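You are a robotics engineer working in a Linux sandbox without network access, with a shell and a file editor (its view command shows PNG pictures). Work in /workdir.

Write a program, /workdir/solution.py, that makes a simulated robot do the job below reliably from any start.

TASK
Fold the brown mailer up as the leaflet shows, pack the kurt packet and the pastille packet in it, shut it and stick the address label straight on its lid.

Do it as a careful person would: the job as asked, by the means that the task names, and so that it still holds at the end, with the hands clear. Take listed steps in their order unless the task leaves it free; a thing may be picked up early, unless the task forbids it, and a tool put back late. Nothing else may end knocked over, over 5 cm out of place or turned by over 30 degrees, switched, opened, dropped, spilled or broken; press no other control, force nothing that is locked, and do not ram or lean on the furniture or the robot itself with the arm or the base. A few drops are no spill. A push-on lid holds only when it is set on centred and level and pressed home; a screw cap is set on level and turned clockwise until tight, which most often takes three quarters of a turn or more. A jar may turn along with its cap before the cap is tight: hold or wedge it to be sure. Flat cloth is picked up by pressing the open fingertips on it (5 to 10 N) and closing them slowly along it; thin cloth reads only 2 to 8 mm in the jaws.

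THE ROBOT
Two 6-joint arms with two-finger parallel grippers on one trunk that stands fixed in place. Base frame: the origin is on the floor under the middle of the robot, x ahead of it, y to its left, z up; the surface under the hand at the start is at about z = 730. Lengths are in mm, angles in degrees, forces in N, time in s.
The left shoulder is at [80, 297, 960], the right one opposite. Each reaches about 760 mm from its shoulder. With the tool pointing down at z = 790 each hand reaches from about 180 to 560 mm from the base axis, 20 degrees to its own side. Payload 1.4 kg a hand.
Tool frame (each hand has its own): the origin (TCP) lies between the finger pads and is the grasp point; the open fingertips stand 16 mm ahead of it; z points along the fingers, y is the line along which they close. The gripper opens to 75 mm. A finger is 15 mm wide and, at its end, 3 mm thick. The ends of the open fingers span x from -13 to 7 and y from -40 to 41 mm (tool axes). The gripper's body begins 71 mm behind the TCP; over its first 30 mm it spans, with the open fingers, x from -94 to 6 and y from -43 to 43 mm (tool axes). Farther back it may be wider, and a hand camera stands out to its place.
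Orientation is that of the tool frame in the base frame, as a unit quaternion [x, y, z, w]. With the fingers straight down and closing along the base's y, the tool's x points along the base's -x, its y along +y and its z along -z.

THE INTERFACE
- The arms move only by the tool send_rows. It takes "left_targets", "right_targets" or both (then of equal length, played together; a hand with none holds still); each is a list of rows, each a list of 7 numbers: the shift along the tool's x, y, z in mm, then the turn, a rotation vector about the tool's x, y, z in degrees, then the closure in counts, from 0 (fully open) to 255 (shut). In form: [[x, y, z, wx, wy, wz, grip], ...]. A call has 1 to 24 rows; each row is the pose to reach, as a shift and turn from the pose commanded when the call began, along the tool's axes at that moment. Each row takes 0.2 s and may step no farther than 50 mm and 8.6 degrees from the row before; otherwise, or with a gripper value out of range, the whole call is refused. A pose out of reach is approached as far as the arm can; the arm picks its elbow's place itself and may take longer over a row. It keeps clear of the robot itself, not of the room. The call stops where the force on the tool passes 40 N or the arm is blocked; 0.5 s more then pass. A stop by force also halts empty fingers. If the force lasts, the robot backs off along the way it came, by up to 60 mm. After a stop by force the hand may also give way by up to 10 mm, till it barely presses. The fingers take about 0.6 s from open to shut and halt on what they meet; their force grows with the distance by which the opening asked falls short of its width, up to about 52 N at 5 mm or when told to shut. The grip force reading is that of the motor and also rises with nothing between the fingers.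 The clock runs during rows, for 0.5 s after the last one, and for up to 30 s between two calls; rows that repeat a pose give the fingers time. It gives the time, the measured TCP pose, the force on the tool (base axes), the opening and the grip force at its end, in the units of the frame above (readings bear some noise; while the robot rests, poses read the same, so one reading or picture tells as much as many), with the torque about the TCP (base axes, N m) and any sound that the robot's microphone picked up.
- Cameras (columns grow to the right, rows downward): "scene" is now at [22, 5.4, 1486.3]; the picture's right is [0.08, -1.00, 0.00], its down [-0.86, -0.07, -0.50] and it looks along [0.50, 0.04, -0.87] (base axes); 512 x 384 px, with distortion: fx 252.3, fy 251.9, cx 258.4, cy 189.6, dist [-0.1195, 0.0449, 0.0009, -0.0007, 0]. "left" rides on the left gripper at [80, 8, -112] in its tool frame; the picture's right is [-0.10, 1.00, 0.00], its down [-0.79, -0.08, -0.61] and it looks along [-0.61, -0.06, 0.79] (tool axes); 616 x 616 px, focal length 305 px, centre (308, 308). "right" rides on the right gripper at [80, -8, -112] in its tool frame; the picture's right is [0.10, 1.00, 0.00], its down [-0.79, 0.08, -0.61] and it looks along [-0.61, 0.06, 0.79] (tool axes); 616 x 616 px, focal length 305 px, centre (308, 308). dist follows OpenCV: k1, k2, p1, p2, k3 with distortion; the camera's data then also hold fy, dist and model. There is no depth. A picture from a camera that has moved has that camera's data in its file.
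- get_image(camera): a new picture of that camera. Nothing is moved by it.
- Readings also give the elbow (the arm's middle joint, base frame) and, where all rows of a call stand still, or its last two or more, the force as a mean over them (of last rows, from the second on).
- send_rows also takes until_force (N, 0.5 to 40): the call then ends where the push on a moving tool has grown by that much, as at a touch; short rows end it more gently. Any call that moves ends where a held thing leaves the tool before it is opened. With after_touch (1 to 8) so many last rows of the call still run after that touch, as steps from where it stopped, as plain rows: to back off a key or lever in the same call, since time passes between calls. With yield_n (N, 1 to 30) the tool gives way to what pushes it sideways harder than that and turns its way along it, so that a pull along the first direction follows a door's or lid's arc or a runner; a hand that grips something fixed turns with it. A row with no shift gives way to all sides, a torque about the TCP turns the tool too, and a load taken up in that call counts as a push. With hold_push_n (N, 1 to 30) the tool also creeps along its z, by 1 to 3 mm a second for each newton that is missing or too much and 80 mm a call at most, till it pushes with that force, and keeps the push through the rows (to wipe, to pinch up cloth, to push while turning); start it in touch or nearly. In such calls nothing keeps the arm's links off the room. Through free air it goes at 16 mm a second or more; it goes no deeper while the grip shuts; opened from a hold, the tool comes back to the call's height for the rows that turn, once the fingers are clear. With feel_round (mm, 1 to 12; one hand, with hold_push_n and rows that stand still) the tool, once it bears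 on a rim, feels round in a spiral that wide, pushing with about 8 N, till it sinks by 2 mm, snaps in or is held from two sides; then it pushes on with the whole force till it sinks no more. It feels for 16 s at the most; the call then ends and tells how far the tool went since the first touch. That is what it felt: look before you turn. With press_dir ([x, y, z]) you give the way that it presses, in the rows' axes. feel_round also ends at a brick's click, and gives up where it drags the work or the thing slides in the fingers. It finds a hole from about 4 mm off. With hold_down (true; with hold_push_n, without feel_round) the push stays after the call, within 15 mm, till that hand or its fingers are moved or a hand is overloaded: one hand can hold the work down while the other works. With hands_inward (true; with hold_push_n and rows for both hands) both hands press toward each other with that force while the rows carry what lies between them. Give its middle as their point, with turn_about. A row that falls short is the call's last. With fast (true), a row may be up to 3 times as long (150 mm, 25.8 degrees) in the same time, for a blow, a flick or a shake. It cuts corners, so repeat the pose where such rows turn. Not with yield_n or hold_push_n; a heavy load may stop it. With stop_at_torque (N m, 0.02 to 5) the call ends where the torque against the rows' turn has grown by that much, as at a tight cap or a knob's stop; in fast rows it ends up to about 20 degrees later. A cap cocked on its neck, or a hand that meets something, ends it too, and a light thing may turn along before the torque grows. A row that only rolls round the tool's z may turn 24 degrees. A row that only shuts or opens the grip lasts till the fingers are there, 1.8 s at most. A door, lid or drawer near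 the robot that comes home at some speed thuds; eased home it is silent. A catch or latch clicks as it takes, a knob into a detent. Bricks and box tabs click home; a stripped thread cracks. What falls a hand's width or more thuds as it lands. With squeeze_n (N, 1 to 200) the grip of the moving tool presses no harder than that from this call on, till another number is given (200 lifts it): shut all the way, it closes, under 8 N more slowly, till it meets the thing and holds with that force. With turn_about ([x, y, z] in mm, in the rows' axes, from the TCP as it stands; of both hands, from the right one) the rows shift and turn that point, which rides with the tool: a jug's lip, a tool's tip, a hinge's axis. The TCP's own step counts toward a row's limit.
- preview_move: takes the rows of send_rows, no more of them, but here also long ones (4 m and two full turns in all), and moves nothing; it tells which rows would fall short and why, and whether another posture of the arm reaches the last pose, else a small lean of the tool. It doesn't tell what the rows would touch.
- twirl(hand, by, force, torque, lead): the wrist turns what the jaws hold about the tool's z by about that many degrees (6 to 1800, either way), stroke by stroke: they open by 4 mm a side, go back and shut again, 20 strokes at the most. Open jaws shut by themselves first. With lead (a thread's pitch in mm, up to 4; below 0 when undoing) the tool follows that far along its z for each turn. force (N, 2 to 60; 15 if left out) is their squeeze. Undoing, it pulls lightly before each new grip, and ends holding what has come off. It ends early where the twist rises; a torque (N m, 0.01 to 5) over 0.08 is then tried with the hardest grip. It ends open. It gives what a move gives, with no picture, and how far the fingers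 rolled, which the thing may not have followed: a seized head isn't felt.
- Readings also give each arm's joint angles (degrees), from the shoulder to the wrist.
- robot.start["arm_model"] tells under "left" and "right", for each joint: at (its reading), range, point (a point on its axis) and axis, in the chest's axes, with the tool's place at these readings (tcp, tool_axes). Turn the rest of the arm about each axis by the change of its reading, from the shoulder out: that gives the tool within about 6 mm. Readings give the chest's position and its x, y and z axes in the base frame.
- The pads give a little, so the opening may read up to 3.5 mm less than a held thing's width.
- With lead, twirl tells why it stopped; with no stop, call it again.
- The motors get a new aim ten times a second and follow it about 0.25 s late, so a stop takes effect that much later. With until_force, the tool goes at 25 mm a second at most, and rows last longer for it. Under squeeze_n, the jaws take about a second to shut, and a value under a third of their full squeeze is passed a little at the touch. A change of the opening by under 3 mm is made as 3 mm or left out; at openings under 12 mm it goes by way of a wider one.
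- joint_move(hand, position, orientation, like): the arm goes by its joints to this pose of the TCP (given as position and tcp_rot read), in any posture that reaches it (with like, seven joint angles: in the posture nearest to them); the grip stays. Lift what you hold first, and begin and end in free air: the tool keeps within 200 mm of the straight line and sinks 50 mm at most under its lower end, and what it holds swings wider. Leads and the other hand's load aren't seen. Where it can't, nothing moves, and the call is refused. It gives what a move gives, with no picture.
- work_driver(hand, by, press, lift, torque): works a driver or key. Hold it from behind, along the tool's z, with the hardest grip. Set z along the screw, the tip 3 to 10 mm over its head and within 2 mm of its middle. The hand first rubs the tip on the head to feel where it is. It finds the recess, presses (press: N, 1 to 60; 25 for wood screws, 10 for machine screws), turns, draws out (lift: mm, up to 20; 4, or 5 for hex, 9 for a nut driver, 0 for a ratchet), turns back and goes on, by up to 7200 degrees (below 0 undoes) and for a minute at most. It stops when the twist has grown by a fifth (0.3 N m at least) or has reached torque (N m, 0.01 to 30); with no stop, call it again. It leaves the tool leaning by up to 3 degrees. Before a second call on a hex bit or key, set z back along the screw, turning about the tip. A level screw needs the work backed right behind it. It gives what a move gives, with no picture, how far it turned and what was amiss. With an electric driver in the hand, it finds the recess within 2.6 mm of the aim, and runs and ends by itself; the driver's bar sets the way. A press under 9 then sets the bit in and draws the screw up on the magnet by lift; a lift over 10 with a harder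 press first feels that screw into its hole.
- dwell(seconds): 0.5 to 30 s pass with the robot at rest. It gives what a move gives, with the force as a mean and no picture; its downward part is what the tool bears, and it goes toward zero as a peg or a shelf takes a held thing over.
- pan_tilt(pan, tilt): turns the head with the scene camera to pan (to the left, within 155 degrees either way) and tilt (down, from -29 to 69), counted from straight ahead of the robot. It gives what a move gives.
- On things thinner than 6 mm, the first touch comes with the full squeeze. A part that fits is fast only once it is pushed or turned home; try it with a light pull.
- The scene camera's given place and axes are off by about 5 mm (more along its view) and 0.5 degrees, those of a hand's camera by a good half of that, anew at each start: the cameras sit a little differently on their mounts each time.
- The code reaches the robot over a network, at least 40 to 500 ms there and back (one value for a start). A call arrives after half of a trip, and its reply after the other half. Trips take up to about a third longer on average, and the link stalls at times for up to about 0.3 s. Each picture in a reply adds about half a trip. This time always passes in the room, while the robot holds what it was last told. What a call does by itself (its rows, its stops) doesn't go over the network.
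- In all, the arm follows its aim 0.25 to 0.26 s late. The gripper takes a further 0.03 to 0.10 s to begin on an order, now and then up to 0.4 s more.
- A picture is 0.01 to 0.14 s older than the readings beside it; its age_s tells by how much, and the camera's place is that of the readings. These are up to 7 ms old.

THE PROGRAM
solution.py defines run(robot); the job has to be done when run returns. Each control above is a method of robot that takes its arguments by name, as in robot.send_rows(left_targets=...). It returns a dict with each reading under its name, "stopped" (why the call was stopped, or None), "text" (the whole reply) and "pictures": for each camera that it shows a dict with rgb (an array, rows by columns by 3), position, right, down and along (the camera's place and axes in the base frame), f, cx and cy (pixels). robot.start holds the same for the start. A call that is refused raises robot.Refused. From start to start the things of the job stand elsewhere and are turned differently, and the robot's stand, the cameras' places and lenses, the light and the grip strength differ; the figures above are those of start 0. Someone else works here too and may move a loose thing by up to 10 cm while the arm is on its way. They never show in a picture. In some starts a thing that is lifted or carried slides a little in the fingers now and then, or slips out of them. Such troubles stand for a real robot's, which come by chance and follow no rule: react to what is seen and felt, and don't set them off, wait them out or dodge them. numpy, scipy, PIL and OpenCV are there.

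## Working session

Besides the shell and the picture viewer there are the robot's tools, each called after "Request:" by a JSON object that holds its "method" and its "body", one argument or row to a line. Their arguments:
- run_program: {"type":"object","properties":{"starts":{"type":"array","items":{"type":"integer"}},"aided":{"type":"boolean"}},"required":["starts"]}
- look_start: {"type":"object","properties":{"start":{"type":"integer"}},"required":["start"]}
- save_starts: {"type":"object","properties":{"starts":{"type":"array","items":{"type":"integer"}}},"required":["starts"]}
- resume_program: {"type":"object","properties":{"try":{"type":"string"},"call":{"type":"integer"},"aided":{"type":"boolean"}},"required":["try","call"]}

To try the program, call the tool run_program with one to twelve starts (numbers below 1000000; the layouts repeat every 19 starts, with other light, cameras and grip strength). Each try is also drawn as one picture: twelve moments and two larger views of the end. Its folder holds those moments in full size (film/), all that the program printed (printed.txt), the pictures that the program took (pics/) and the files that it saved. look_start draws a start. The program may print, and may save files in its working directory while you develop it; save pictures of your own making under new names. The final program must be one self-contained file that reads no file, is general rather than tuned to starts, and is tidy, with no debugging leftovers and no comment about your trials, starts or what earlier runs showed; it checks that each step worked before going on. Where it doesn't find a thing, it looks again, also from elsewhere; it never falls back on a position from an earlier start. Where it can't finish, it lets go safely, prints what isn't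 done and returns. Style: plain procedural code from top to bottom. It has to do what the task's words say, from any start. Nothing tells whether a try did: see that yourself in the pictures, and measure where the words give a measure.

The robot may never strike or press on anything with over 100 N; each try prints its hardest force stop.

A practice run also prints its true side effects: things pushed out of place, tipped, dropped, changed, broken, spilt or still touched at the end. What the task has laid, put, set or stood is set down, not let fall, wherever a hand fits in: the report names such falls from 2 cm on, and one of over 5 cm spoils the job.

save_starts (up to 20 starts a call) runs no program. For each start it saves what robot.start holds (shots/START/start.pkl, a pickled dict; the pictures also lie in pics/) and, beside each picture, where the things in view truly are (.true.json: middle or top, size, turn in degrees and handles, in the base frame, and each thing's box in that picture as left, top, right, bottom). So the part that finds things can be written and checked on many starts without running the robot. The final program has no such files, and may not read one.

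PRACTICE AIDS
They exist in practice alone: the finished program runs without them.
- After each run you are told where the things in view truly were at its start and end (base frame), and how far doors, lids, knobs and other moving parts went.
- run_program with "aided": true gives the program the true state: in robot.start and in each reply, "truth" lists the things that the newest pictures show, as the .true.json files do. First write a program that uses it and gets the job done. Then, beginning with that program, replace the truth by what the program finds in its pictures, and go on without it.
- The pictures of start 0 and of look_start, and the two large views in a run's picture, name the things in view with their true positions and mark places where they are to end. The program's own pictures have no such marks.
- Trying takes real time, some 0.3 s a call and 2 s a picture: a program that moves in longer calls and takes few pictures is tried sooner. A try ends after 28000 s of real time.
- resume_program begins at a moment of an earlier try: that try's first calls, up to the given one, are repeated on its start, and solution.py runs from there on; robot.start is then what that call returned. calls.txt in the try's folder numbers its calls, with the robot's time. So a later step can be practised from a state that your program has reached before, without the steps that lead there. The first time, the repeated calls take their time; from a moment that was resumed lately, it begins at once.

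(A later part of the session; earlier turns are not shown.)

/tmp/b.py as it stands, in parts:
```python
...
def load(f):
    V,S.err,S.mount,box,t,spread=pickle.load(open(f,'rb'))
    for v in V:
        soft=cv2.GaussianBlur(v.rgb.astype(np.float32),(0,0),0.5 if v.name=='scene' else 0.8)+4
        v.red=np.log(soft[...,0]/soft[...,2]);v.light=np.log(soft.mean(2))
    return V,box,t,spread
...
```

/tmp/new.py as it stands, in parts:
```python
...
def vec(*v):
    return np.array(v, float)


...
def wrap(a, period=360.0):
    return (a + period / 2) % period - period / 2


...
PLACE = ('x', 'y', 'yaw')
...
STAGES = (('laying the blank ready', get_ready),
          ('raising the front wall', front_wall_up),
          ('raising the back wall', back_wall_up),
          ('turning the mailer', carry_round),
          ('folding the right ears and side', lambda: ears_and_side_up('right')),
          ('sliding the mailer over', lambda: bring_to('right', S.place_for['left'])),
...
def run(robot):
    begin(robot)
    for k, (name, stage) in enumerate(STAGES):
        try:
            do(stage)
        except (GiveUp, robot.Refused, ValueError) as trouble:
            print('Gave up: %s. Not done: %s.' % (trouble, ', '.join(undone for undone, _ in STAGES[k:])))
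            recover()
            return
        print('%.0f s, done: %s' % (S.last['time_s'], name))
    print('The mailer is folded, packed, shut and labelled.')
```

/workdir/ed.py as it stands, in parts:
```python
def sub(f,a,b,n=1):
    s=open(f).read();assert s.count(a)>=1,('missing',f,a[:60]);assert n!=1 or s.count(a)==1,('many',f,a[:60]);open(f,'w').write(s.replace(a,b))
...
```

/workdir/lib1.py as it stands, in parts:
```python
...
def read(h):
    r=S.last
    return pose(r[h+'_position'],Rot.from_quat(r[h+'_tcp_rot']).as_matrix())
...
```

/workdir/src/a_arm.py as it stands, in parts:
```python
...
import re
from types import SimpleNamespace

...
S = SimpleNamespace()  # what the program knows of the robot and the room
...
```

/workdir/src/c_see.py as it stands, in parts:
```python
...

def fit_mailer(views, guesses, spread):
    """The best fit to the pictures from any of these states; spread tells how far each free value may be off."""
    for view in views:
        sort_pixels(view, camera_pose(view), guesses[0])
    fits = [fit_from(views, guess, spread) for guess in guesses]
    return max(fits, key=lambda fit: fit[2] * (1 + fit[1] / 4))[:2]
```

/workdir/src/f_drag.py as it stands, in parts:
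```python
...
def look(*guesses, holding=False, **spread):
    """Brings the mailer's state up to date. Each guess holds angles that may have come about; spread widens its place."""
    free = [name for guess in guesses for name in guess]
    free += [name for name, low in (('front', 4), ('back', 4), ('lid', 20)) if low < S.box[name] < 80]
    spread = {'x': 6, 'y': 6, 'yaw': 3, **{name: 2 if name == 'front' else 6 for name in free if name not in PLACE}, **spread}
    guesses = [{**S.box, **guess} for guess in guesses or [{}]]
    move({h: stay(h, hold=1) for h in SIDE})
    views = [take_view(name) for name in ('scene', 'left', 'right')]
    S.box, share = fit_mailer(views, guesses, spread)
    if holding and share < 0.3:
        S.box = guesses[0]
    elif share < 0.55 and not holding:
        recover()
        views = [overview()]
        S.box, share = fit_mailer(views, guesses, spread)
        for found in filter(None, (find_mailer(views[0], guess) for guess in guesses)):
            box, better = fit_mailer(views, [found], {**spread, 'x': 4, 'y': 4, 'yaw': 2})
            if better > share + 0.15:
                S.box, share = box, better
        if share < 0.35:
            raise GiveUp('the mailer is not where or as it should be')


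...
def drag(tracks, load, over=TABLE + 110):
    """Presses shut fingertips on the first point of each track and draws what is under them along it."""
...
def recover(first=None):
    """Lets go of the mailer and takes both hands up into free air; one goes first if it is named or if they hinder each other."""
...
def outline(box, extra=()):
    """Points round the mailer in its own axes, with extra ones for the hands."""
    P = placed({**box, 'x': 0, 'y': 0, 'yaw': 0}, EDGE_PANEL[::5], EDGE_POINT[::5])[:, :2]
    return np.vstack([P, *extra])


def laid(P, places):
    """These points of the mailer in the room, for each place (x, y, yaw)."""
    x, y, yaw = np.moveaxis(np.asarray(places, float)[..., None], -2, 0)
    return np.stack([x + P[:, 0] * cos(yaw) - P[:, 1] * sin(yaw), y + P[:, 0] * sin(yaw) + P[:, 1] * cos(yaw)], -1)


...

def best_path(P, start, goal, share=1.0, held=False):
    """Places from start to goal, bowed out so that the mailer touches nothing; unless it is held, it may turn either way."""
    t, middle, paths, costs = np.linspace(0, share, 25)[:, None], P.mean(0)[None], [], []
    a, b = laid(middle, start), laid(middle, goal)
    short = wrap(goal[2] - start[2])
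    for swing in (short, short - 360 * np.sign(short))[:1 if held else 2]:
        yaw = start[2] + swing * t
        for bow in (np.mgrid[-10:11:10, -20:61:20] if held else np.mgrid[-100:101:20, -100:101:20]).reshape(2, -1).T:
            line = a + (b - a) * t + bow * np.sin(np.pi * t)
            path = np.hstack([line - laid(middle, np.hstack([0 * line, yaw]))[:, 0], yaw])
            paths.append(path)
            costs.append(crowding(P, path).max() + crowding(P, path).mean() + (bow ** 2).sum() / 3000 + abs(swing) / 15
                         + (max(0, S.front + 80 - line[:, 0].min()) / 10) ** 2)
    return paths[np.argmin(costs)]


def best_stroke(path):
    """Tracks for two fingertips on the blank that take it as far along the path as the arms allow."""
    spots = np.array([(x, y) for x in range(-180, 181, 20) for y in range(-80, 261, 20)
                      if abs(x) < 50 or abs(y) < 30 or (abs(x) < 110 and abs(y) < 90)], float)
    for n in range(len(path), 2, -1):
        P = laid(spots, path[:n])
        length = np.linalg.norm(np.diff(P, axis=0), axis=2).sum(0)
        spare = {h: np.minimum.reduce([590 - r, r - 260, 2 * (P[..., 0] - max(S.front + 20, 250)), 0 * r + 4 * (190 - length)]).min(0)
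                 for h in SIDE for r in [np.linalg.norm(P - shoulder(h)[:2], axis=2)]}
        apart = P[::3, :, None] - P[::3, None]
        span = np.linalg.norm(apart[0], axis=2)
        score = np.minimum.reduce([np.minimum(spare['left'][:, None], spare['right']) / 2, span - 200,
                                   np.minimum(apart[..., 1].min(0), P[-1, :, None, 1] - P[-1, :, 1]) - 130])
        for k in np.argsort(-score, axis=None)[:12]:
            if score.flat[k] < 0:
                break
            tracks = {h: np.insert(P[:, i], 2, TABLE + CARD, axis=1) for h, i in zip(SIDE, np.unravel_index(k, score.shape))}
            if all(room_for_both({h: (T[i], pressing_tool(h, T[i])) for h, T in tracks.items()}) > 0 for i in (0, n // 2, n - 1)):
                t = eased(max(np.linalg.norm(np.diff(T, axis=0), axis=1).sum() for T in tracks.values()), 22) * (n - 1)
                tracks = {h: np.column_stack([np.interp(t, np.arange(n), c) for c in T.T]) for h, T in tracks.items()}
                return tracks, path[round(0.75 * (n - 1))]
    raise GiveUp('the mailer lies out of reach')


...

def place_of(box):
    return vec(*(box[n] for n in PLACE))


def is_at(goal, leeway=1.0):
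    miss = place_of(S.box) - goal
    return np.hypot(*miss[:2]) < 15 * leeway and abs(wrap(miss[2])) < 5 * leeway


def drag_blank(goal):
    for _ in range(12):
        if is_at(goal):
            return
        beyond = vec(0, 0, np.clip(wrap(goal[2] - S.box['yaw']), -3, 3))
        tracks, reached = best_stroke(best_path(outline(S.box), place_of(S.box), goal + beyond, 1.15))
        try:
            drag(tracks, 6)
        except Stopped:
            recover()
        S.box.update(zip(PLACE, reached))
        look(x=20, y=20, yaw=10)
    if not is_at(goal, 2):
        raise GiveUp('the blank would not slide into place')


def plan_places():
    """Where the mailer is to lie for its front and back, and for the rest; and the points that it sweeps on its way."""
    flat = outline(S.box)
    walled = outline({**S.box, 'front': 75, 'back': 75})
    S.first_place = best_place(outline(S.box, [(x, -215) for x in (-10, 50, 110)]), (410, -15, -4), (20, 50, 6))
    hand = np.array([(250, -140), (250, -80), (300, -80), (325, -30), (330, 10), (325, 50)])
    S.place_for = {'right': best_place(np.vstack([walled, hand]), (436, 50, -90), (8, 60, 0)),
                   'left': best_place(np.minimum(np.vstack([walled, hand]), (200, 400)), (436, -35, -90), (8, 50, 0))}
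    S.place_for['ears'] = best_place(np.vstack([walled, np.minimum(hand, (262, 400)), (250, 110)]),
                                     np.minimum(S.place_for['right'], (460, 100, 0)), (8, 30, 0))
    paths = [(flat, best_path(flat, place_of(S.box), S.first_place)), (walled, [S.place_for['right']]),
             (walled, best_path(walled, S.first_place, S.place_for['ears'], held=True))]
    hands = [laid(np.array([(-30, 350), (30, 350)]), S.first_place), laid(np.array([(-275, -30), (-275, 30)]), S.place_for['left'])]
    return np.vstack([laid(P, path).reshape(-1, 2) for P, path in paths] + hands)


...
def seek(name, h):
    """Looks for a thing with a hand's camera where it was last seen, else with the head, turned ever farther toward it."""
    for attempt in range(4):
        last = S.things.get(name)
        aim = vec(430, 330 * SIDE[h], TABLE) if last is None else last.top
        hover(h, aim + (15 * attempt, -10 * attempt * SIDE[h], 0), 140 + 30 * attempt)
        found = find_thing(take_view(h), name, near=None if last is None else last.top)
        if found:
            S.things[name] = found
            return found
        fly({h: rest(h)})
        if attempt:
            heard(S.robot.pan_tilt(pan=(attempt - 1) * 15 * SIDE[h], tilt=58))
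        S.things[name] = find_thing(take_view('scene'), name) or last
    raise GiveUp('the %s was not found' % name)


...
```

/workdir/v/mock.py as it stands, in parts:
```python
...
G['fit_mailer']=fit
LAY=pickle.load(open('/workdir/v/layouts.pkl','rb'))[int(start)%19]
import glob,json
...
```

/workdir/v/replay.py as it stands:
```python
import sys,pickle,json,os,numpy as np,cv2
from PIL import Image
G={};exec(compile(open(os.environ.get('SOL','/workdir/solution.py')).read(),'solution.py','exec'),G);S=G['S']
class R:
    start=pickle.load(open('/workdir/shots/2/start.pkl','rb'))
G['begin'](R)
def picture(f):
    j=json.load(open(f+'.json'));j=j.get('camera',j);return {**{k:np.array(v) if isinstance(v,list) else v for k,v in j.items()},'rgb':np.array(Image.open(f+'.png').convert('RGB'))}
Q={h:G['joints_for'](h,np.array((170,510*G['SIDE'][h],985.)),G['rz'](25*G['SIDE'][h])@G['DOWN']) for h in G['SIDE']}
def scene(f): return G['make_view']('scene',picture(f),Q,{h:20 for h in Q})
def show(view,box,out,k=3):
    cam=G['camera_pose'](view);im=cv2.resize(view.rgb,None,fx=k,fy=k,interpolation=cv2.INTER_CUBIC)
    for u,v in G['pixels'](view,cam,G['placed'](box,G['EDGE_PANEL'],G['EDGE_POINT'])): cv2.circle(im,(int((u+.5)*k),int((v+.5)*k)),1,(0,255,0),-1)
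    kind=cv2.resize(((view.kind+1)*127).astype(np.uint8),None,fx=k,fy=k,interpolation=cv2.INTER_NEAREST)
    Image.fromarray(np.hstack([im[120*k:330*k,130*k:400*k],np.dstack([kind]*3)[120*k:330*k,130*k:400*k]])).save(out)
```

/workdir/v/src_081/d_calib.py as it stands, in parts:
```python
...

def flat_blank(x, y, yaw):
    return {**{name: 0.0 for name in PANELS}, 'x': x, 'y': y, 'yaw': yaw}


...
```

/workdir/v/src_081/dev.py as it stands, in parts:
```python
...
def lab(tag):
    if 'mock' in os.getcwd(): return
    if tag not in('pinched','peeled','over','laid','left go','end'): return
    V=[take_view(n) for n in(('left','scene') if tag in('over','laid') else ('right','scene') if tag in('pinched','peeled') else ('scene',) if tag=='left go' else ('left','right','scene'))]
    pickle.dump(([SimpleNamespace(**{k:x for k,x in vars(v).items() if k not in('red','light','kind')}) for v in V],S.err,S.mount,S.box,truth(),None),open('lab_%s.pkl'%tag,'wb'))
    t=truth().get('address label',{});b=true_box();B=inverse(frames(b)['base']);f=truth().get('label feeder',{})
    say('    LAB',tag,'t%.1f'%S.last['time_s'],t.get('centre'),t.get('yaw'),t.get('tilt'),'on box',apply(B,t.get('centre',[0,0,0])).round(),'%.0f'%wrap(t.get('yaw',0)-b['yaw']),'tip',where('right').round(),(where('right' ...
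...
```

View /tmp/a.png

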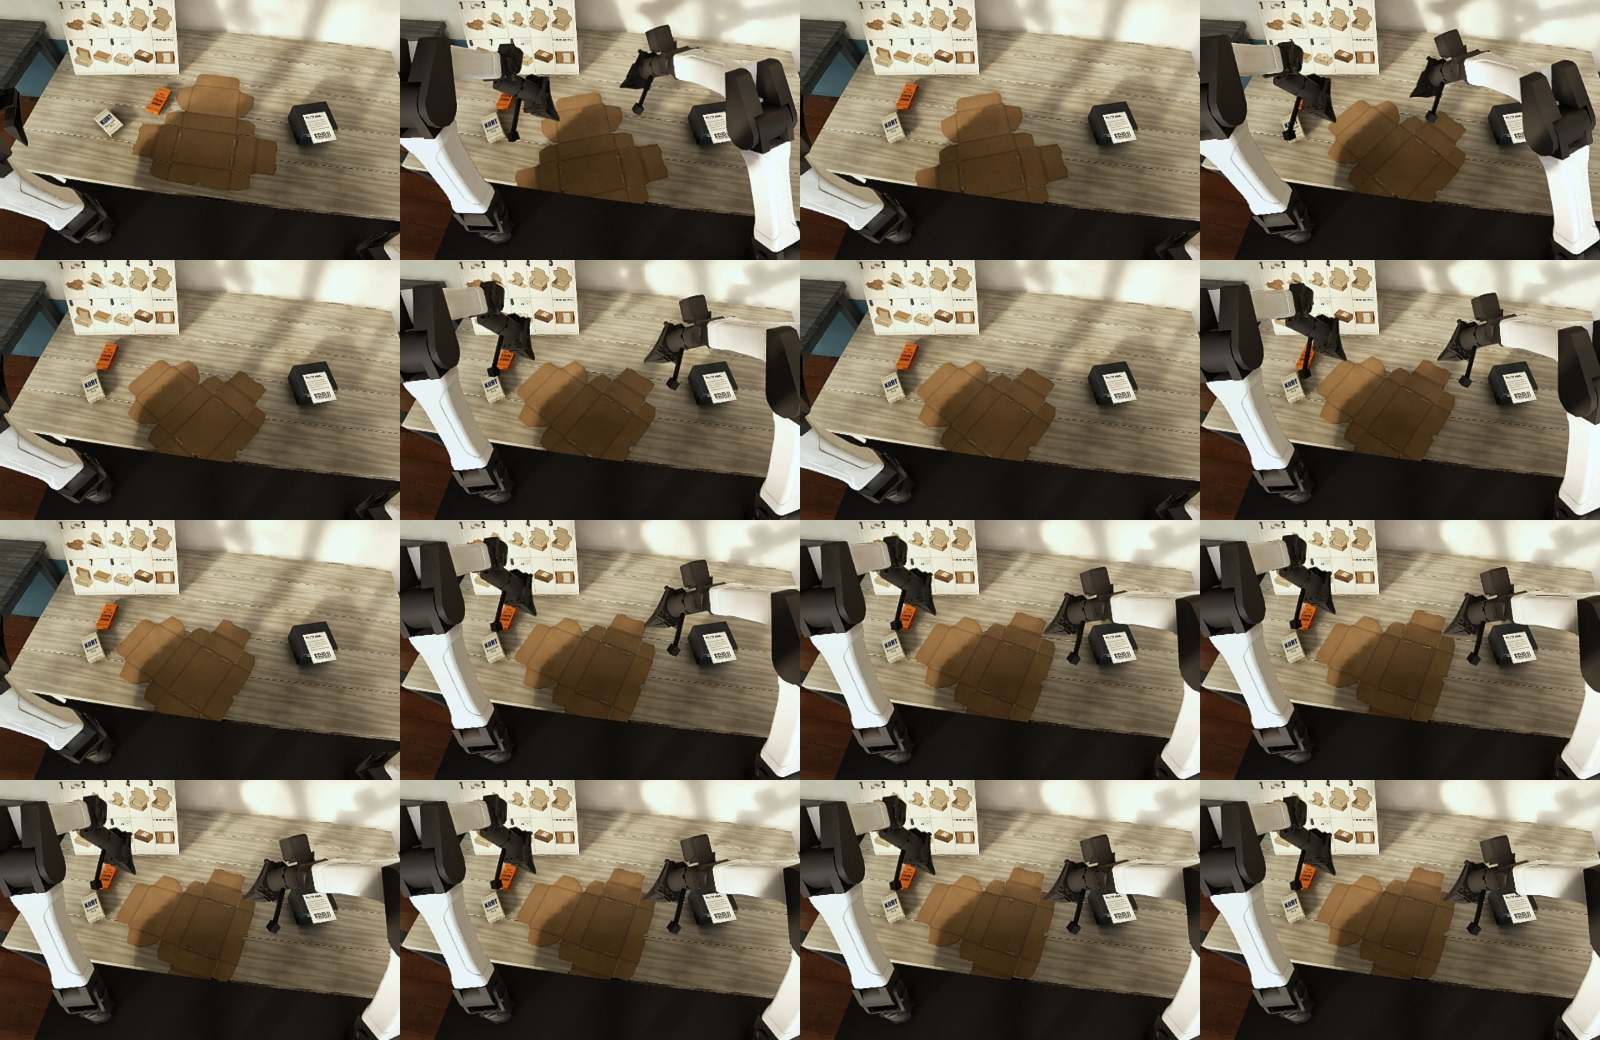

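```bash
cd /workdir && grep -n "^def pin" -A8 src/*.py | cut -d- -f3- | cut -c1-150; grep -n "^def plan_rows" -B32 -A32 src/a_arm.py | cut -d- -f2- | cut -c1-150; cat > /tmp/t.py <<'EOF'
exec(open('/workdir/v/replay.py').read())
import glob
F=sorted(glob.glob('runs/082_start428/pics/*_scene.png'))[2:]
v0=scene(F[0][:-4]);S.box=G['find_mailer'](v0,G['flat_blank'](400,0,0));print(G['place_of'](S.box))
S.things={n:G['find_thing'](v0,n) for n in G['LOOKS']}
LAY=pickle.load(open('/workdir/v/layouts.pkl','rb'))[428%19]
for n in S.things:
    t=LAY[n.replace('label','address label')];print(n,S.things[n] and S.things[n].top.round(),t['centre'])
    S.things[n]=S.things[n] or G['SimpleNamespace'](top=np.array(t['centre']),yaw=t['yaw'])
G['survey'](v0);print('front',S.front);G['plan_places']();print(S.first_place,S.place_for)
b=S.box
for f in F[1:]:
    v=scene(f[:-4]);c=G['find_mailer'](v,b) or b
    b,sh=G['fit_mailer']([v],[c],{'x':6,'y':6,'yaw':3});S.box=b
    beyond=np.array([0,0,np.clip(G['wrap'](S.first_place[2]-b['yaw']),-3,3)])
    tr,reached=G['best_stroke'](G['best_path'](G['outline'](b),G['place_of'](b),S.first_place+beyond,1.15))
    print(f[-13:-10],G['place_of'](b).round(),round(sh,2),'->',reached.round(),{h:(T[0,:2].round().tolist(),T[-1,:2].round().tolist()) for h,T in tr.items()})
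EOF
timeout 100 python3 /tmp/t.py; python3 -c "
from PIL import Image
import glob
F=sorted(glob.glob('runs/082_start428/pics/*_left.png')+glob.glob('runs/082_start428/pics/*_right.png'))
F=F[2:16]+F[-4:]
W=Image.new('RGB',(6*266,3*266))
for k,f in enumerate(F[:18]):
    W.paste(Image.open(f).convert('RGB').resize((266,266)),(266*(k%6),266*(k//6)))
W.save('/tmp/a.png')"
```

```text
src/g_fold.py:5:def pin(p, R, load=10):
    """Holds the mailer down with shut fingertips."""
    p = touching(p, R)
    presses = (2, (2 * load + 6) / 5, (4 * load + 2) / 5, load, load)
    return [way(p + z * UP, R) for z in (10, 4, 0)] + [way(p, R, -press * UP) for press in presses]


def unpin(h, rise=15):
    at_rest = stay(h, force=(0, 0, 0))
    return (np.hypot(on_map(S.clear, B), np.maximum(0, B[:, 2] - TABLE - 75)) - B[:, 3]).min()


def gap_between(A, B):
    return (np.linalg.norm(A[:, None, :3] - B[None, :, :3], axis=2) - A[:, None, 3] - B[None, :, 3]).min()


def room(h, p, R, opening=0.0, point=TIP, others=None):
    """Millimetres to spare in this pose: to the joints' ends, the robot's stand, the table, other balls."""
    q = joints_for(h, p, R, point)
    B = balls(h, q, opening)
    spare = [4 * (joint_margin(q) - 3), gap_to_stand(h, B) - 20, 2 * ((B[6:, 2] - B[6:, 3]).min() - TABLE - 8), gap_to_things(B) - 7]
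    return min(spare if others is None else spare + [gap_between(B, others) - 15])


def lean(heading, angle, roll=0.0):
    """A tool whose top leans by angle toward heading; at roll 0 the camera is on that side too."""
    return rz(heading + 180) @ ry(-angle) @ rz(roll) @ DOWN


def take_readings_as_aim(h):
    arm = S.arm[h]
    arm.aim, arm.lead, arm.force = joints(h), np.zeros(6), np.zeros(3)
    arm.sent = chain(h, arm.aim)[0]


def way(p, R, force=(0, 0, 0), opening=None, point=None, step=30.0, swing=6.0, hold=0):
    """A place for a point of the tool, the force to bear there, and mm and degrees a row."""
    return SimpleNamespace(p=np.array(p, float), R=R, force=np.array(force, float), opening=opening,
                           point=point, step=step, swing=swing, hold=hold)


289:def plan_rows(h, ways):
    """Aims that lead the soft joints by their friction and by the give under the force."""
    arm, rows = SimpleNamespace(**vars(S.arm[h])), []
    for w in ways:
        arm.point = arm.point if w.point is None else np.array(w.point, float)
        arm.opening = arm.opening if w.opening is None else w.opening
        T = tool_pose(h, arm.aim)
        p0, R0, force0 = apply(T, arm.point), T[:3, :3], arm.force
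        swing = turn_of(R0.T @ w.R)
        n = max(1, int(np.ceil(max(np.linalg.norm(w.p - p0) / w.step, np.linalg.norm(swing) / w.swing) - 1e-3)))
        for t in np.minimum(np.arange(1, n + w.hold + 1) / n, 1):
            q = joints_for(h, p0 + (w.p - p0) * t, R0 @ turn(swing * t), arm.point)
            arm.lead = np.clip(arm.lead + 6 * (q - arm.aim), -PLAY, PLAY)
            arm.aim, arm.force = q, force0 + (w.force - force0) * t
            arm.sent = chain(h, np.clip(q + arm.lead - SAG + (1 + FLEX) * give(h, arm), Q_LOW, Q_HIGH))[0]
            rows.append(SimpleNamespace(**vars(arm)))
    return rows


def go(ways, **options):
    """Moves the hands named in ways together; False if the robot stopped on the way."""
    plans = {h: plan_rows(h, w if isinstance(w, list) else [w]) for h, w in ways.items()}
    return play([{h: plan[min(i, len(plan) - 1)] for h, plan in plans.items()} for i in range(max(map(len, plans.values())))], **options)


def play(aims, snaps=0, **options):
    """Sends aims in rows that are short enough; so many times it goes on where card has snapped away from the fingers."""
    hands, longest = list(aims[0]), 3 if options.get('fast') else 1
    rows = [{h: S.arm[h] for h in hands}]
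    for after in aims:
        before = rows[-1]
        steps = {h: inverse(before[h].sent) @ after[h].sent for h in hands}
        parts = max(max(np.linalg.norm(D[:3, 3]) / 49, np.linalg.norm(turn_of(D[:3, :3])) / 8.4) for D in steps.values())
[353.49485701  95.30197965 -91.5164687 ]
kurt packet [400. 440. 751.] [402.0, 444.0, 740.0]
pastille packet [513. 287. 748.] [514.0, 293.0, 739.0]
label [ 440. -259.  805.] [439.0, -247.0, 805.0]
front 192.0
[410.   72.5  -4. ] {'right': array([436., 170., -90.]), 'left': array([436. ,  52.5, -90. ]), 'ears': array([436. , 107.5, -90. ])}
051 [260. 124. -71.] 1.0 -> [387.  75. -11.] {'left': ([454.0, 234.0], [359.0, 282.0]), 'right': ([292.0, 92.0], [471.0, 97.0])}
057 [260. 124. -71.] 1.0 -> [387.  75. -11.] {'left': ([454.0, 234.0], [359.0, 281.0]), 'right': ([292.0, 93.0], [471.0, 97.0])}
063 [290.  76. -34.] 1.0 -> [382.  72.  -9.] {'left': ([469.0, 269.0], [454.0, 332.0]), 'right': ([295.0, 49.0], [430.0, 52.0])}
069 [290.  77. -34.] 1.0 -> [382.  72.  -9.] {'left': ([447.0, 236.0], [454.0, 292.0]), 'right': ([295.0, 49.0], [430.0, 52.0])}
075 [292. 104. -30.] 1.0 -> [388.  77.  -6.] {'left': ([437.0, 320.0], [433.0, 331.0]), 'right': ([297.0, 32.0], [464.0, 11.0])}
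080 [292. 104. -30.] 1.0 -> [388.  77.  -6.] {'left': ([400.0, 295.0], [415.0, 290.0]), 'right': ([297.0, 32.0], [464.0, 11.0])}
086 [321. 102. -25.] 1.0 -> [398.  76.  -4.] {'left': ([450.0, 284.0], [453.0, 291.0]), 'right': ([305.0, 21.0], [447.0, -10.0])}
091 [321. 102. -25.] 1.0 -> [398.  76.  -4.] {'left': ([449.0, 329.0], [432.0, 330.0]), 'right': ([305.0, 21.0], [447.0, -10.0])}
097 [339.  90. -16.] 1.0 -> [400.  75.  -3.] {'left': ([449.0, 329.0], [455.0, 331.0]), 'right': ([318.0, 13.0], [422.0, -10.0])}
104 [347.  88. -14.] 1.0 -> [401.  74.  -3.] {'left': ([451.0, 330.0], [455.0, 331.0]), 'right': ([328.0, 11.0], [421.0, -10.0])}
111 [357.  86. -13.] 0.99 -> [403.  74.  -3.] {'left': ([452.0, 331.0], [455.0, 331.0]), 'right': ([320.0, 12.0], [399.0, -10.0])}
117 [361.  84. -12.] 0.97 -> [403.  74.  -2.] {'left': ([453.0, 331.0], [455.0, 331.0]), 'right': ([325.0, 10.0], [398.0, -9.0])}
123 [365.  83. -11.] 0.96 -> [404.  74.  -2.] {'left': ([454.0, 331.0], [454.0, 331.0]), 'right': ([330.0, 9.0], [397.0, -9.0])}
129 [369.  82. -10.] 0.96 -> [404.  74.  -2.] {'left': ([455.0, 331.0], [454.0, 331.0]), 'right': ([319.0, 31.0], [377.0, 11.0])}
135 [369.  82. -10.] 0.95 -> [404.  74.  -2.] {'left': ([455.0, 331.0], [454.0, 331.0]), 'right': ([319.0, 30.0], [376.0, 11.0])}
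141 [372.  81.  -9.] 0.96 -> [405.  74.  -2.] {'left': ([455.0, 331.0], [454.0, 332.0]), 'right': ([340.0, 5.0], [396.0, -9.0])}
```

View /tmp/a.png

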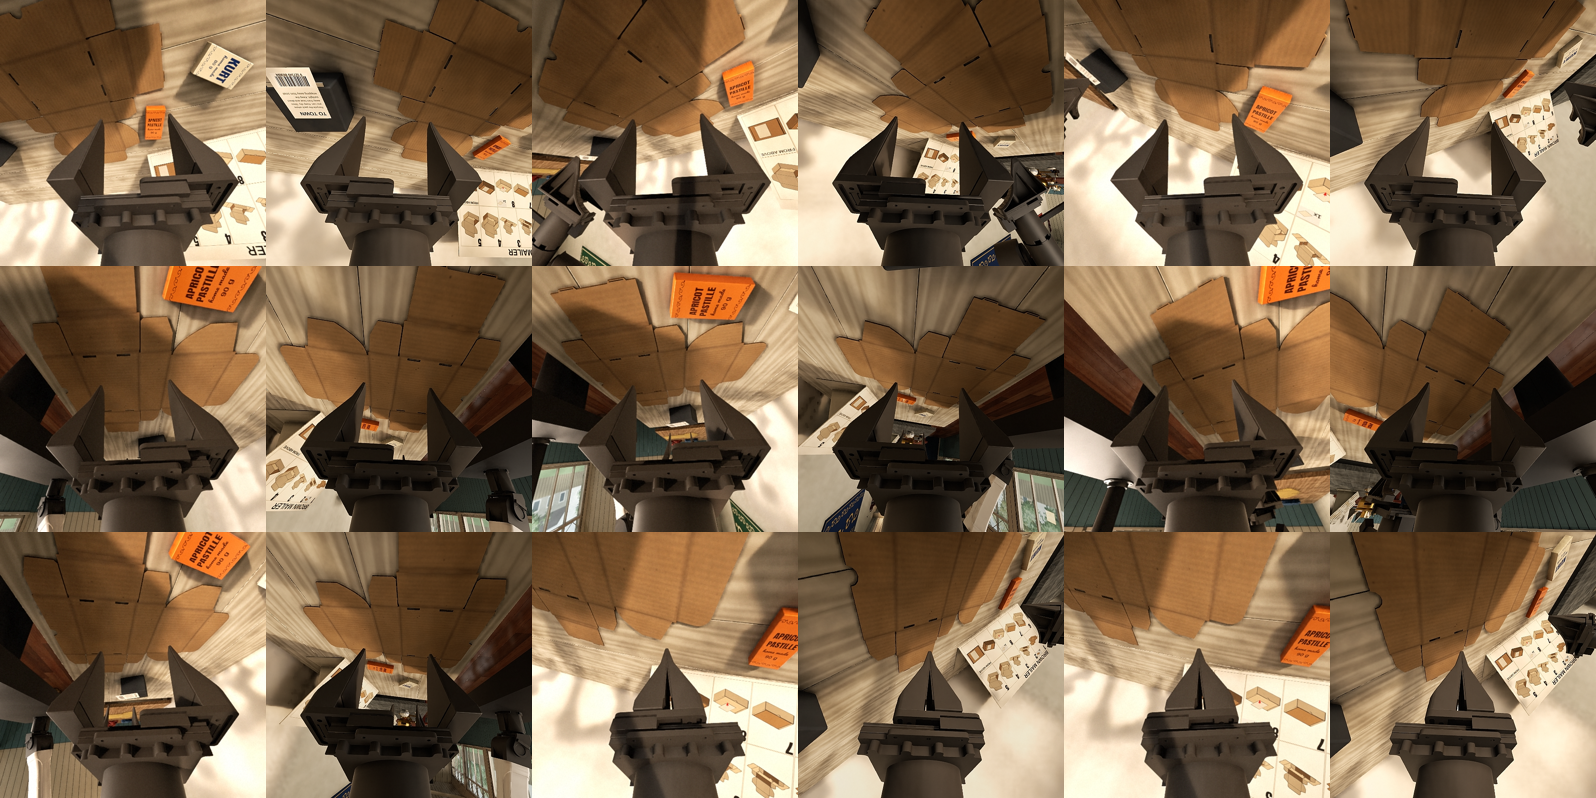

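```bash
cd /workdir && cp -r src v/src_082 && PYTHONPATH=. python3 - <<'EOF'
from ed import *
sub('src/f_drag.py','''def drag_blank(goal):
    for _ in range(12):
        if is_at(goal):
            return
        beyond = vec(0, 0, np.clip(wrap(goal[2] - S.box['yaw']), -3, 3))
        tracks, reached = best_stroke(best_path(outline(S.box), place_of(S.box), goal + beyond, 1.15))
        try:
            drag(tracks, 6)
        except Stopped:
            recover()
        S.box.update(zip(PLACE, reached))
        look(x=20, y=20, yaw=10)
''','''def drag_blank(goal):
    """Draws the flat blank to the goal stroke by stroke, pressing harder after a stroke that has slipped."""
    P, load = outline(S.box), 6
    for _ in range(18):
        if is_at(goal):
            return
        before, beyond = place_of(S.box), vec(0, 0, np.clip(wrap(goal[2] - S.box['yaw']), -3, 3))
        tracks, reached = best_stroke(best_path(P, before, goal + beyond, 1.15))
        try:
            drag(tracks, load)
        except Stopped:
            recover()
            load = max(3, load - 6)
        S.box.update(zip(PLACE, reached))
        look(x=20, y=20, yaw=10)
        meant, made = (laid(P, place) - laid(P, before) for place in (reached, place_of(S.box)))
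        slipped = (meant * made).sum() < 0.55 * (meant * meant).sum()
        load = np.clip(load + 3 * slipped, 6, 15)
''')
EOF
cat src/[a-y]_*.py > /tmp/new.py
python3 - <<'EOF'
s=open('/tmp/new.py').read()
s=s.replace("enumerate(STAGES):","enumerate(STAGES[:1]):").replace("        load = np.clip(load + 3 * slipped, 6, 15)\n","        print('stroke', load, place_of(S.box).round(), round((meant * made).sum() / (meant * meant).sum(), 2), S.last['time_s'])\n        load = np.clip(load + 3 * slipped, 6, 15)\n").replace("    print('The mailer is folded, packed, shut and labelled.')\n","    print('first stage only')\n")
open('/workdir/solution.py','w').write(s)
EOF
```

```text
(no output)
```

Request:
{"method": "run_program", "body": {
  "starts": [428,414],
  "aided": true
}}

```text
start 428: the program ran to its end; ended at 173 s after 107 calls; force stops 0; side effects: none; picture: runs/083_start428/film.png
truly, at the start (base frame, mm): brown mailer middle [356.0, 103.0, 731.0], turned -91.0 degrees; kurt packet middle [402.0, 444.0, 740.0], turned -34.0 degrees; brown mailer inside top [360.0, 103.0, 733.0], turned -91.0 degrees; pastille packet middle [514.0, 293.0, 739.0], turned 78.0 degrees; address label middle [439.0, -247.0, 805.0], turned -73.0 degrees; brown mailer right front ear middle [259.0, -19.0, 731.0], turned to -0.0 degrees (shut 90.0, open 0.0); brown mailer right outer wall middle [353.0, -27.0, 731.0], turned to 0.0 degrees (shut 90.0, open 0.0); brown mailer front wall middle [260.0, 105.0, 731.0], turned to 0.0 degrees (shut 90.0, open 0.0); brown mailer right wall top middle [352.0, -62.0, 731.0], turned to 0.0 degrees (shut 90.0, open 0.0); brown mailer right inner wall middle [351.0, -96.0, 731.0], turned to 0.0 degrees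 (shut 90.0, open 0.0); brown mailer left front ear middle [264.0, 228.0, 731.0], turned to -0.0 degrees (shut 90.0, open 0.0); brown mailer left wall top middle [359.0, 268.0, 731.0], turned to 0.0 degrees (shut 90.0, open 0.0); brown mailer left outer wall middle [359.0, 233.0, 731.0], turned to 0.0 degrees (shut 90.0, open 0.0); brown mailer left inner wall middle [360.0, 302.0, 731.0], turned to 0.0 degrees (shut 90.0, open 0.0); brown mailer right back ear middle [447.0, -23.0, 731.0], turned to 0.0 degrees (shut 90.0, open 0.0); brown mailer back wall middle [451.0, 101.0, 731.0], turned to -0.0 degrees (shut 90.0, open 0.0)
truly, at the end (base frame, mm): brown mailer middle [403.0, 82.0, 732.0], turned -4.0 degrees; kurt packet middle [378.0, 495.0, 740.0], turned -54.0 degrees; brown mailer inside top [404.0, 86.0, 733.0], turned -4.0 degrees; pastille packet middle [512.0, 492.0, 739.0], turned 89.0 degrees; address label middle [439.0, -247.0, 805.0], turned -73.0 degrees; brown mailer left lid wing middle [306.0, 280.0, 732.0], turned to 0.4 degrees (shut 90.0, open 0.0); brown mailer tuck flap middle [422.0, 361.0, 732.0], turned to 0.0 degrees (shut 90.0, open 0.0); brown mailer lid middle [416.0, 271.0, 732.0], turned to -0.0 degrees (shut 90.0, open 0.0); brown mailer left back ear middle [286.0, 184.0, 732.0], turned to 0.3 degrees (shut 90.0, open 0.0)
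truly, parts that move: brown mailer right front ear turns from 90 (shut) to 0 (open) degrees: -0 at the start, -0 to 0.6 on the way, 0.6 at the end; brown mailer right outer wall turns from 90 (shut) to 0 (open) degrees: 0 at the start, 0 to 0 on the way, 0 at the end; brown mailer front wall turns from 90 (shut) to 0 (open) degrees: 0 at the start, 0 to 0.1 on the way, 0 at the end; brown mailer right wall top turns from 90 (shut) to 0 (open) degrees: 0 at the start, 0 to 0.3 on the way, 0.3 at the end; brown mailer right inner wall turns from 90 (shut) to 0 (open) degrees: 0 at the start, 0 to 0.1 on the way, 0.1 at the end; brown mailer left front ear turns from 90 (shut) to 0 (open) degrees: -0 at the start, -0 to 0.3 on the way, 0.3 at the end; brown mailer left wall top turns from 90 (shut) to 0 (open) degrees: 0 at the start, 0 to 0 on the way, -0 at the end; brown mailer left outer wall turns from 90 (shut) to 0 (open) degrees: 0 at the start, 0 to 0 on the way, 0 at the end
stroke 6 [258. 126. -70.] 0.36 91.3
stroke 9 [327.  78. -27.] 0.68 103.5
stroke 9 [360.  87. -12.] 0.55 114.3
stroke 9 [377.  83.  -9.] 0.38 123.6
stroke 12 [391.  80.  -6.] 0.46 132.7
stroke 15 [401.  77.  -4.] 0.59 141.5
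172 s, done: laying the blank ready
first stage only

start 414: the program ran to its end; ended at 182 s after 96 calls; force stops 0; side effects: none; picture: runs/083_start414/film.png
truly, at the start (base frame, mm): brown mailer middle [391.0, -62.0, 731.0], turned 131.0 degrees; kurt packet middle [325.0, 248.0, 740.0], turned 111.0 degrees; brown mailer inside top [388.0, -65.0, 733.0], turned 131.0 degrees; pastille packet middle [374.0, 454.0, 739.0], turned -32.0 degrees; address label middle [295.0, -416.0, 805.0], turned -111.0 degrees; brown mailer back wall middle [319.0, -125.0, 731.0], turned to -0.0 degrees (shut 90.0, open 0.0); brown mailer lid middle [248.0, -187.0, 731.0], turned to -0.0 degrees (shut 90.0, open 0.0); brown mailer right back ear middle [238.0, -31.0, 731.0], turned to 0.0 degrees (shut 90.0, open 0.0); brown mailer right lid wing middle [174.0, -104.0, 731.0], turned to 0.0 degrees (shut 90.0, open 0.0); brown mailer left back ear middle [401.0, -217.0, 731.0], turned to 0.0 degrees (shut 90.0, open 0.0); brown mailer right outer wall middle [305.0, 36.0, 731.0], turned to 0.0 degrees (shut 90.0, open 0.0); brown mailer right inner wall middle [260.0, 88.0, 731.0], turned to 0.0 degrees (shut 90.0, open 0.0); brown mailer left lid wing middle [320.0, -271.0, 731.0], turned to 0.0 degrees (shut 90.0, open 0.0); brown mailer right wall top middle [282.0, 62.0, 731.0], turned to 0.0 degrees (shut 90.0, open 0.0); brown mailer left outer wall middle [476.0, -160.0, 731.0], turned to 0.0 degrees (shut 90.0, open 0.0); brown mailer right front ear middle [380.0, 93.0, 731.0], turned to -0.0 degrees (shut 90.0, open 0.0)
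truly, at the end (base frame, mm): brown mailer middle [395.0, -20.0, 732.0], turned -1.0 degrees; kurt packet middle [508.0, 393.0, 740.0], turned 88.0 degrees; brown mailer inside top [395.0, -16.0, 733.0], turned -1.0 degrees; pastille packet middle [374.0, 454.0, 739.0], turned -32.0 degrees; address label middle [295.0, -416.0, 805.0], turned -111.0 degrees; label feeder middle [325.0, -428.0, 767.0], turned -111.0 degrees; brown mailer tuck flap middle [399.0, 260.0, 732.0], turned to 0.6 degrees (shut 90.0, open 0.0)
truly, parts that move: brown mailer back wall turns from 90 (shut) to 0 (open) degrees: -0 at the start, -0 to -0 on the way, -0 at the end; brown mailer lid turns from 90 (shut) to 0 (open) degrees: -0 at the start, -0 to -0 on the way, 0 at the end; brown mailer right back ear turns from 90 (shut) to 0 (open) degrees: 0 at the start, 0 to 0.4 on the way, 0.4 at the end; brown mailer right lid wing turns from 90 (shut) to 0 (open) degrees: 0 at the start, 0 to 0.4 on the way, 0.4 at the end; brown mailer left back ear turns from 90 (shut) to 0 (open) degrees: 0 at the start, 0 to 0.3 on the way, 0.3 at the end; brown mailer right outer wall turns from 90 (shut) to 0 (open) degrees: 0 at the start, 0 to 0.2 on the way, 0.2 at the end; brown mailer right inner wall turns from 90 (shut) to 0 (open) degrees: 0 at the start, 0 to 0 on the way, -0 at the end; brown mailer left lid wing turns from 90 (shut) to 0 (open) degrees: 0 at the start, 0 to 0.4 on the way, 0.4 at the end
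stroke 6 [476. -77.  98.] 0.53 89.0
stroke 9 [486. -81.  57.] 0.68 103.0
stroke 9 [403. -19.  14.] 0.89 116.3
stroke 9 [396. -25.   5.] 0.45 129.2
stroke 12 [394. -23.  -1.] 0.57 140.3
181 s, done: laying the blank ready
first stage only
```

```bash
cd /workdir && cp /tmp/new.py solution.py
```

```text
(no output)
```

```bash
cd /workdir && cat src/[a-y]_*.py > solution.py && cp solution.py /tmp/final.py && cp solution.py v/sol_084.py && python3 /tmp/unused.py | head -2; awk 'length>140' solution.py | wc -l; grep -n "print(" solution.py; diff v/sol_082.py solution.py | wc -l
```

```text
unused ['run']
dups []
0
921:def match_print(view, name, z, xs, ys, yaws):
952:    scores, yaws = match_print(view, name, z, xs, ys, np.arange(-180, 180, 9.0))
961:        close, turns = (m[reach:-reach, reach:-reach] for m in match_print(view, name, z, us, vs, yaws[i, j] + np.arange(-7, 7.1)))
2367:            print('Gave up: %s. Not done: %s.' % (trouble, ', '.join(undone for undone, _ in STAGES[k:])))
2370:        print('%.0f s, done: %s' % (S.last['time_s'], name))
2371:    print('The mailer is folded, packed, shut and labelled.')
22
```

Request:
{"method": "run_program", "body": {
  "starts": [432,433,434,435,436,437,438,439,443,444,445,447]
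}}

```text
start 432: the program ran to its end; ended at 715 s after 379 calls; force stops 1, the hardest at 42 N; side effects: none; picture: runs/084_start432/film.png
truly, at the start (base frame, mm): brown mailer middle [331.0, -115.0, 731.0], turned -107.0 degrees; kurt packet middle [355.0, 296.0, 740.0], turned 173.0 degrees; brown mailer inside top [335.0, -117.0, 733.0], turned -107.0 degrees; pastille packet middle [527.0, 162.0, 739.0], turned 154.0 degrees; address label middle [358.0, -437.0, 805.0], turned -60.0 degrees; brown mailer right back ear middle [386.0, -261.0, 731.0], turned to 0.0 degrees (shut 90.0, open 0.0); brown mailer right outer wall middle [294.0, -240.0, 731.0], turned to 0.0 degrees (shut 90.0, open 0.0); brown mailer right wall top middle [284.0, -273.0, 731.0], turned to 0.0 degrees (shut 90.0, open 0.0); label feeder middle [386.0, -421.0, 767.0], turned -60.0 degrees; brown mailer right inner wall middle [274.0, -306.0, 731.0], turned to 0.0 degrees (shut 90.0, open 0.0); brown mailer right lid wing middle [482.0, -276.0, 731.0], turned to 0.0 degrees (shut 90.0, open 0.0); brown mailer left inner wall middle [388.0, 75.0, 731.0], turned to 0.0 degrees (shut 90.0, open 0.0); brown mailer left front ear middle [276.0, 30.0, 731.0], turned to -0.0 degrees (shut 90.0, open 0.0); brown mailer back wall middle [423.0, -143.0, 731.0], turned to -0.0 degrees (shut 90.0, open 0.0); brown mailer left wall top middle [378.0, 42.0, 731.0], turned to 0.0 degrees (shut 90.0, open 0.0); brown mailer left outer wall middle [368.0, 9.0, 731.0], turned to 0.0 degrees (shut 90.0, open 0.0)
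truly, at the end (base frame, mm): address label middle [467.0, 40.0, 794.0], turned -91.0 degrees; label feeder middle [386.0, -421.0, 767.0], turned -60.0 degrees
truly, parts that move: brown mailer right back ear turns from 90 (shut) to 0 (open) degrees: 0 at the start, 0 to 93.4 on the way, 89.6 at the end; brown mailer right outer wall turns from 90 (shut) to 0 (open) degrees: 0 at the start, -0.5 to 90.4 on the way, 89.6 at the end; brown mailer right wall top turns from 90 (shut) to 0 (open) degrees: 0 at the start, -0.1 to 94.6 on the way, 94 at the end; brown mailer right inner wall turns from 90 (shut) to 0 (open) degrees: 0 at the start, -0.1 to 103.4 on the way, 85.6 at the end; brown mailer right lid wing turns from 90 (shut) to 0 (open) degrees: 0 at the start, -0.2 to 93.8 on the way, 88.8 at the end; brown mailer left inner wall turns from 90 (shut) to 0 (open) degrees: 0 at the start, -0.1 to 101.9 on the way, 86.4 at the end; brown mailer left front ear turns from 90 (shut) to 0 (open) degrees: -0 at the start, -1 to 90 on the way, 89.6 at the end; brown mailer back wall turns from 90 (shut) to 0 (open) degrees: -0 at the start, -0 to 91.2 on the way, 90.9 at the end
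154 s, done: laying the blank ready
209 s, done: raising the front wall
240 s, done: raising the back wall
259 s, done: turning the mailer
304 s, done: folding the right ears and side
319 s, done: sliding the mailer over
365 s, done: folding the left ears and side
422 s, done: locking the left side
478 s, done: locking the right side
530 s, done: packing
559 s, done: folding the wings
635 s, done: folding the tuck and shutting the lid
712 s, done: sticking the label on
715 s, done: the last check
The mailer is folded, packed, shut and labelled.

start 433: the program ran to its end; ended at 819 s after 381 calls; force stops 1, the hardest at 40 N; side effects: none; picture: runs/084_start433/film.png
truly, at the start (base frame, mm): brown mailer middle [391.0, -62.0, 731.0], turned 131.0 degrees; kurt packet middle [325.0, 248.0, 740.0], turned 111.0 degrees; brown mailer inside top [388.0, -65.0, 733.0], turned 131.0 degrees; pastille packet middle [374.0, 454.0, 739.0], turned -32.0 degrees; address label middle [295.0, -416.0, 805.0], turned -111.0 degrees; brown mailer right front ear middle [380.0, 93.0, 731.0], turned to -0.0 degrees (shut 90.0, open 0.0); brown mailer back wall middle [319.0, -125.0, 731.0], turned to -0.0 degrees (shut 90.0, open 0.0); brown mailer right inner wall middle [260.0, 88.0, 731.0], turned to 0.0 degrees (shut 90.0, open 0.0); brown mailer right wall top middle [282.0, 62.0, 731.0], turned to 0.0 degrees (shut 90.0, open 0.0); brown mailer lid middle [248.0, -187.0, 731.0], turned to -0.0 degrees (shut 90.0, open 0.0); brown mailer right outer wall middle [305.0, 36.0, 731.0], turned to 0.0 degrees (shut 90.0, open 0.0); brown mailer right back ear middle [238.0, -31.0, 731.0], turned to 0.0 degrees (shut 90.0, open 0.0); brown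 mailer left back ear middle [401.0, -217.0, 731.0], turned to 0.0 degrees (shut 90.0, open 0.0); brown mailer right lid wing middle [174.0, -104.0, 731.0], turned to 0.0 degrees (shut 90.0, open 0.0); brown mailer left lid wing middle [320.0, -271.0, 731.0], turned to 0.0 degrees (shut 90.0, open 0.0); brown mailer left outer wall middle [476.0, -160.0, 731.0], turned to 0.0 degrees (shut 90.0, open 0.0)
truly, at the end (base frame, mm): brown mailer middle [460.0, 46.0, 731.0], turned -90.0 degrees; address label middle [463.0, 45.0, 794.0], turned -91.0 degrees; label feeder middle [325.0, -428.0, 767.0], turned -111.0 degrees
truly, parts that move: brown mailer right front ear turns from 90 (shut) to 0 (open) degrees: -0 at the start, -1.2 to 90 on the way, 89.6 at the end; brown mailer back wall turns from 90 (shut) to 0 (open) degrees: -0 at the start, -0 to 91.2 on the way, 90.9 at the end; brown mailer right inner wall turns from 90 (shut) to 0 (open) degrees: 0 at the start, -0.1 to 105.1 on the way, 86 at the end; brown mailer right wall top turns from 90 (shut) to 0 (open) degrees: 0 at the start, -0.1 to 94 on the way, 93.3 at the end; brown mailer lid turns from 90 (shut) to 0 (open) degrees: -0 at the start, -1.2 to 91.2 on the way, 91.2 at the end; brown mailer right outer wall turns from 90 (shut) to 0 (open) degrees: 0 at the start, -0.3 to 90.4 on the way, 89.6 at the end; brown mailer right back ear turns from 90 (shut) to 0 (open) degrees: 0 at the start, 0 to 93.3 on the way, 89.6 at the end; brown mailer left back ear turns from 90 (shut) to 0 (open) degrees: 0 at the start, 0 to 90.1 on the way, 89.6 at the end
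175 s, done: laying the blank ready
236 s, done: raising the front wall
272 s, done: raising the back wall
294 s, done: turning the mailer
346 s, done: folding the right ears and side
363 s, done: sliding the mailer over
416 s, done: folding the left ears and side
484 s, done: locking the left side
544 s, done: locking the right side
604 s, done: packing
637 s, done: folding the wings
726 s, done: folding the tuck and shutting the lid
815 s, done: sticking the label on
818 s, done: the last check
The mailer is folded, packed, shut and labelled.

start 434: the program ran to its end; ended at 672 s after 380 calls; force stops 1, the hardest at 40 N; side effects: none; picture: runs/084_start434/film.png
truly, at the start (base frame, mm): brown mailer middle [424.0, 29.0, 731.0], turned -109.0 degrees; kurt packet middle [562.0, 293.0, 740.0], turned 125.0 degrees; brown mailer inside top [427.0, 28.0, 733.0], turned -109.0 degrees; pastille packet middle [414.0, 303.0, 739.0], turned -20.0 degrees; address label middle [302.0, -404.0, 805.0], turned -74.0 degrees; brown mailer right front ear middle [294.0, -56.0, 731.0], turned to -0.0 degrees (shut 90.0, open 0.0); brown mailer right outer wall middle [381.0, -93.0, 731.0], turned to 0.0 degrees (shut 90.0, open 0.0); brown mailer right wall top middle [369.0, -126.0, 731.0], turned to 0.0 degrees (shut 90.0, open 0.0); brown mailer right inner wall middle [358.0, -159.0, 731.0], turned to 0.0 degrees (shut 90.0, open 0.0); brown mailer front wall middle [334.0, 61.0, 731.0], turned to 0.0 degrees (shut 90.0, open 0.0); brown mailer right back ear middle [472.0, -118.0, 731.0], turned to 0.0 degrees (shut 90.0, open 0.0); brown mailer back wall middle [514.0, -2.0, 731.0], turned to -0.0 degrees (shut 90.0, open 0.0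); brown mailer right lid wing middle [567.0, -138.0, 731.0], turned to 0.0 degrees (shut 90.0, open 0.0); brown mailer left front ear middle [376.0, 177.0, 731.0], turned to -0.0 degrees (shut 90.0, open 0.0); brown mailer left outer wall middle [467.0, 152.0, 731.0], turned to 0.0 degrees (shut 90.0, open 0.0); brown mailer lid middle [602.0, -33.0, 731.0], turned to -0.0 degrees (shut 90.0, open 0.0)
truly, at the end (base frame, mm): address label middle [470.0, 52.0, 794.0], turned -90.0 degrees; label feeder middle [333.0, -395.0, 767.0], turned -74.0 degrees
truly, parts that move: brown mailer right front ear turns from 90 (shut) to 0 (open) degrees: -0 at the start, -1.3 to 90 on the way, 89.6 at the end; brown mailer right outer wall turns from 90 (shut) to 0 (open) degrees: 0 at the start, -0.6 to 90.4 on the way, 89.6 at the end; brown mailer right wall top turns from 90 (shut) to 0 (open) degrees: 0 at the start, 0 to 94 on the way, 92.9 at the end; brown mailer right inner wall turns from 90 (shut) to 0 (open) degrees: 0 at the start, 0 to 106.6 on the way, 86.8 at the end; brown mailer front wall turns from 90 (shut) to 0 (open) degrees: 0 at the start, 0 to 94.1 on the way, 89.4 at the end; brown mailer right back ear turns from 90 (shut) to 0 (open) degrees: 0 at the start, 0 to 93.1 on the way, 89.6 at the end; brown mailer back wall turns from 90 (shut) to 0 (open) degrees: -0 at the start, -0 to 91.2 on the way, 90.6 at the end; brown mailer right lid wing turns from 90 (shut) to 0 (open) degrees: 0 at the start, -1.4 to 93.7 on the way, 88.7 at the end
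139 s, done: laying the blank ready
192 s, done: raising the front wall
221 s, done: raising the back wall
239 s, done: turning the mailer
283 s, done: folding the right ears and side
297 s, done: sliding the mailer over
341 s, done: folding the left ears and side
397 s, done: locking the left side
447 s, done: locking the right side
496 s, done: packing
525 s, done: folding the wings
597 s, done: folding the tuck and shutting the lid
669 s, done: sticking the label on
672 s, done: the last check
The mailer is folded, packed, shut and labelled.

start 435: the program ran to its end; ended at 608 s after 295 calls; force stops 1, the hardest at 47 N; side effects: kp kurt was dropped, not set down; kurt packet was let fall 9 cm into its place; picture: runs/084_start435/film.png
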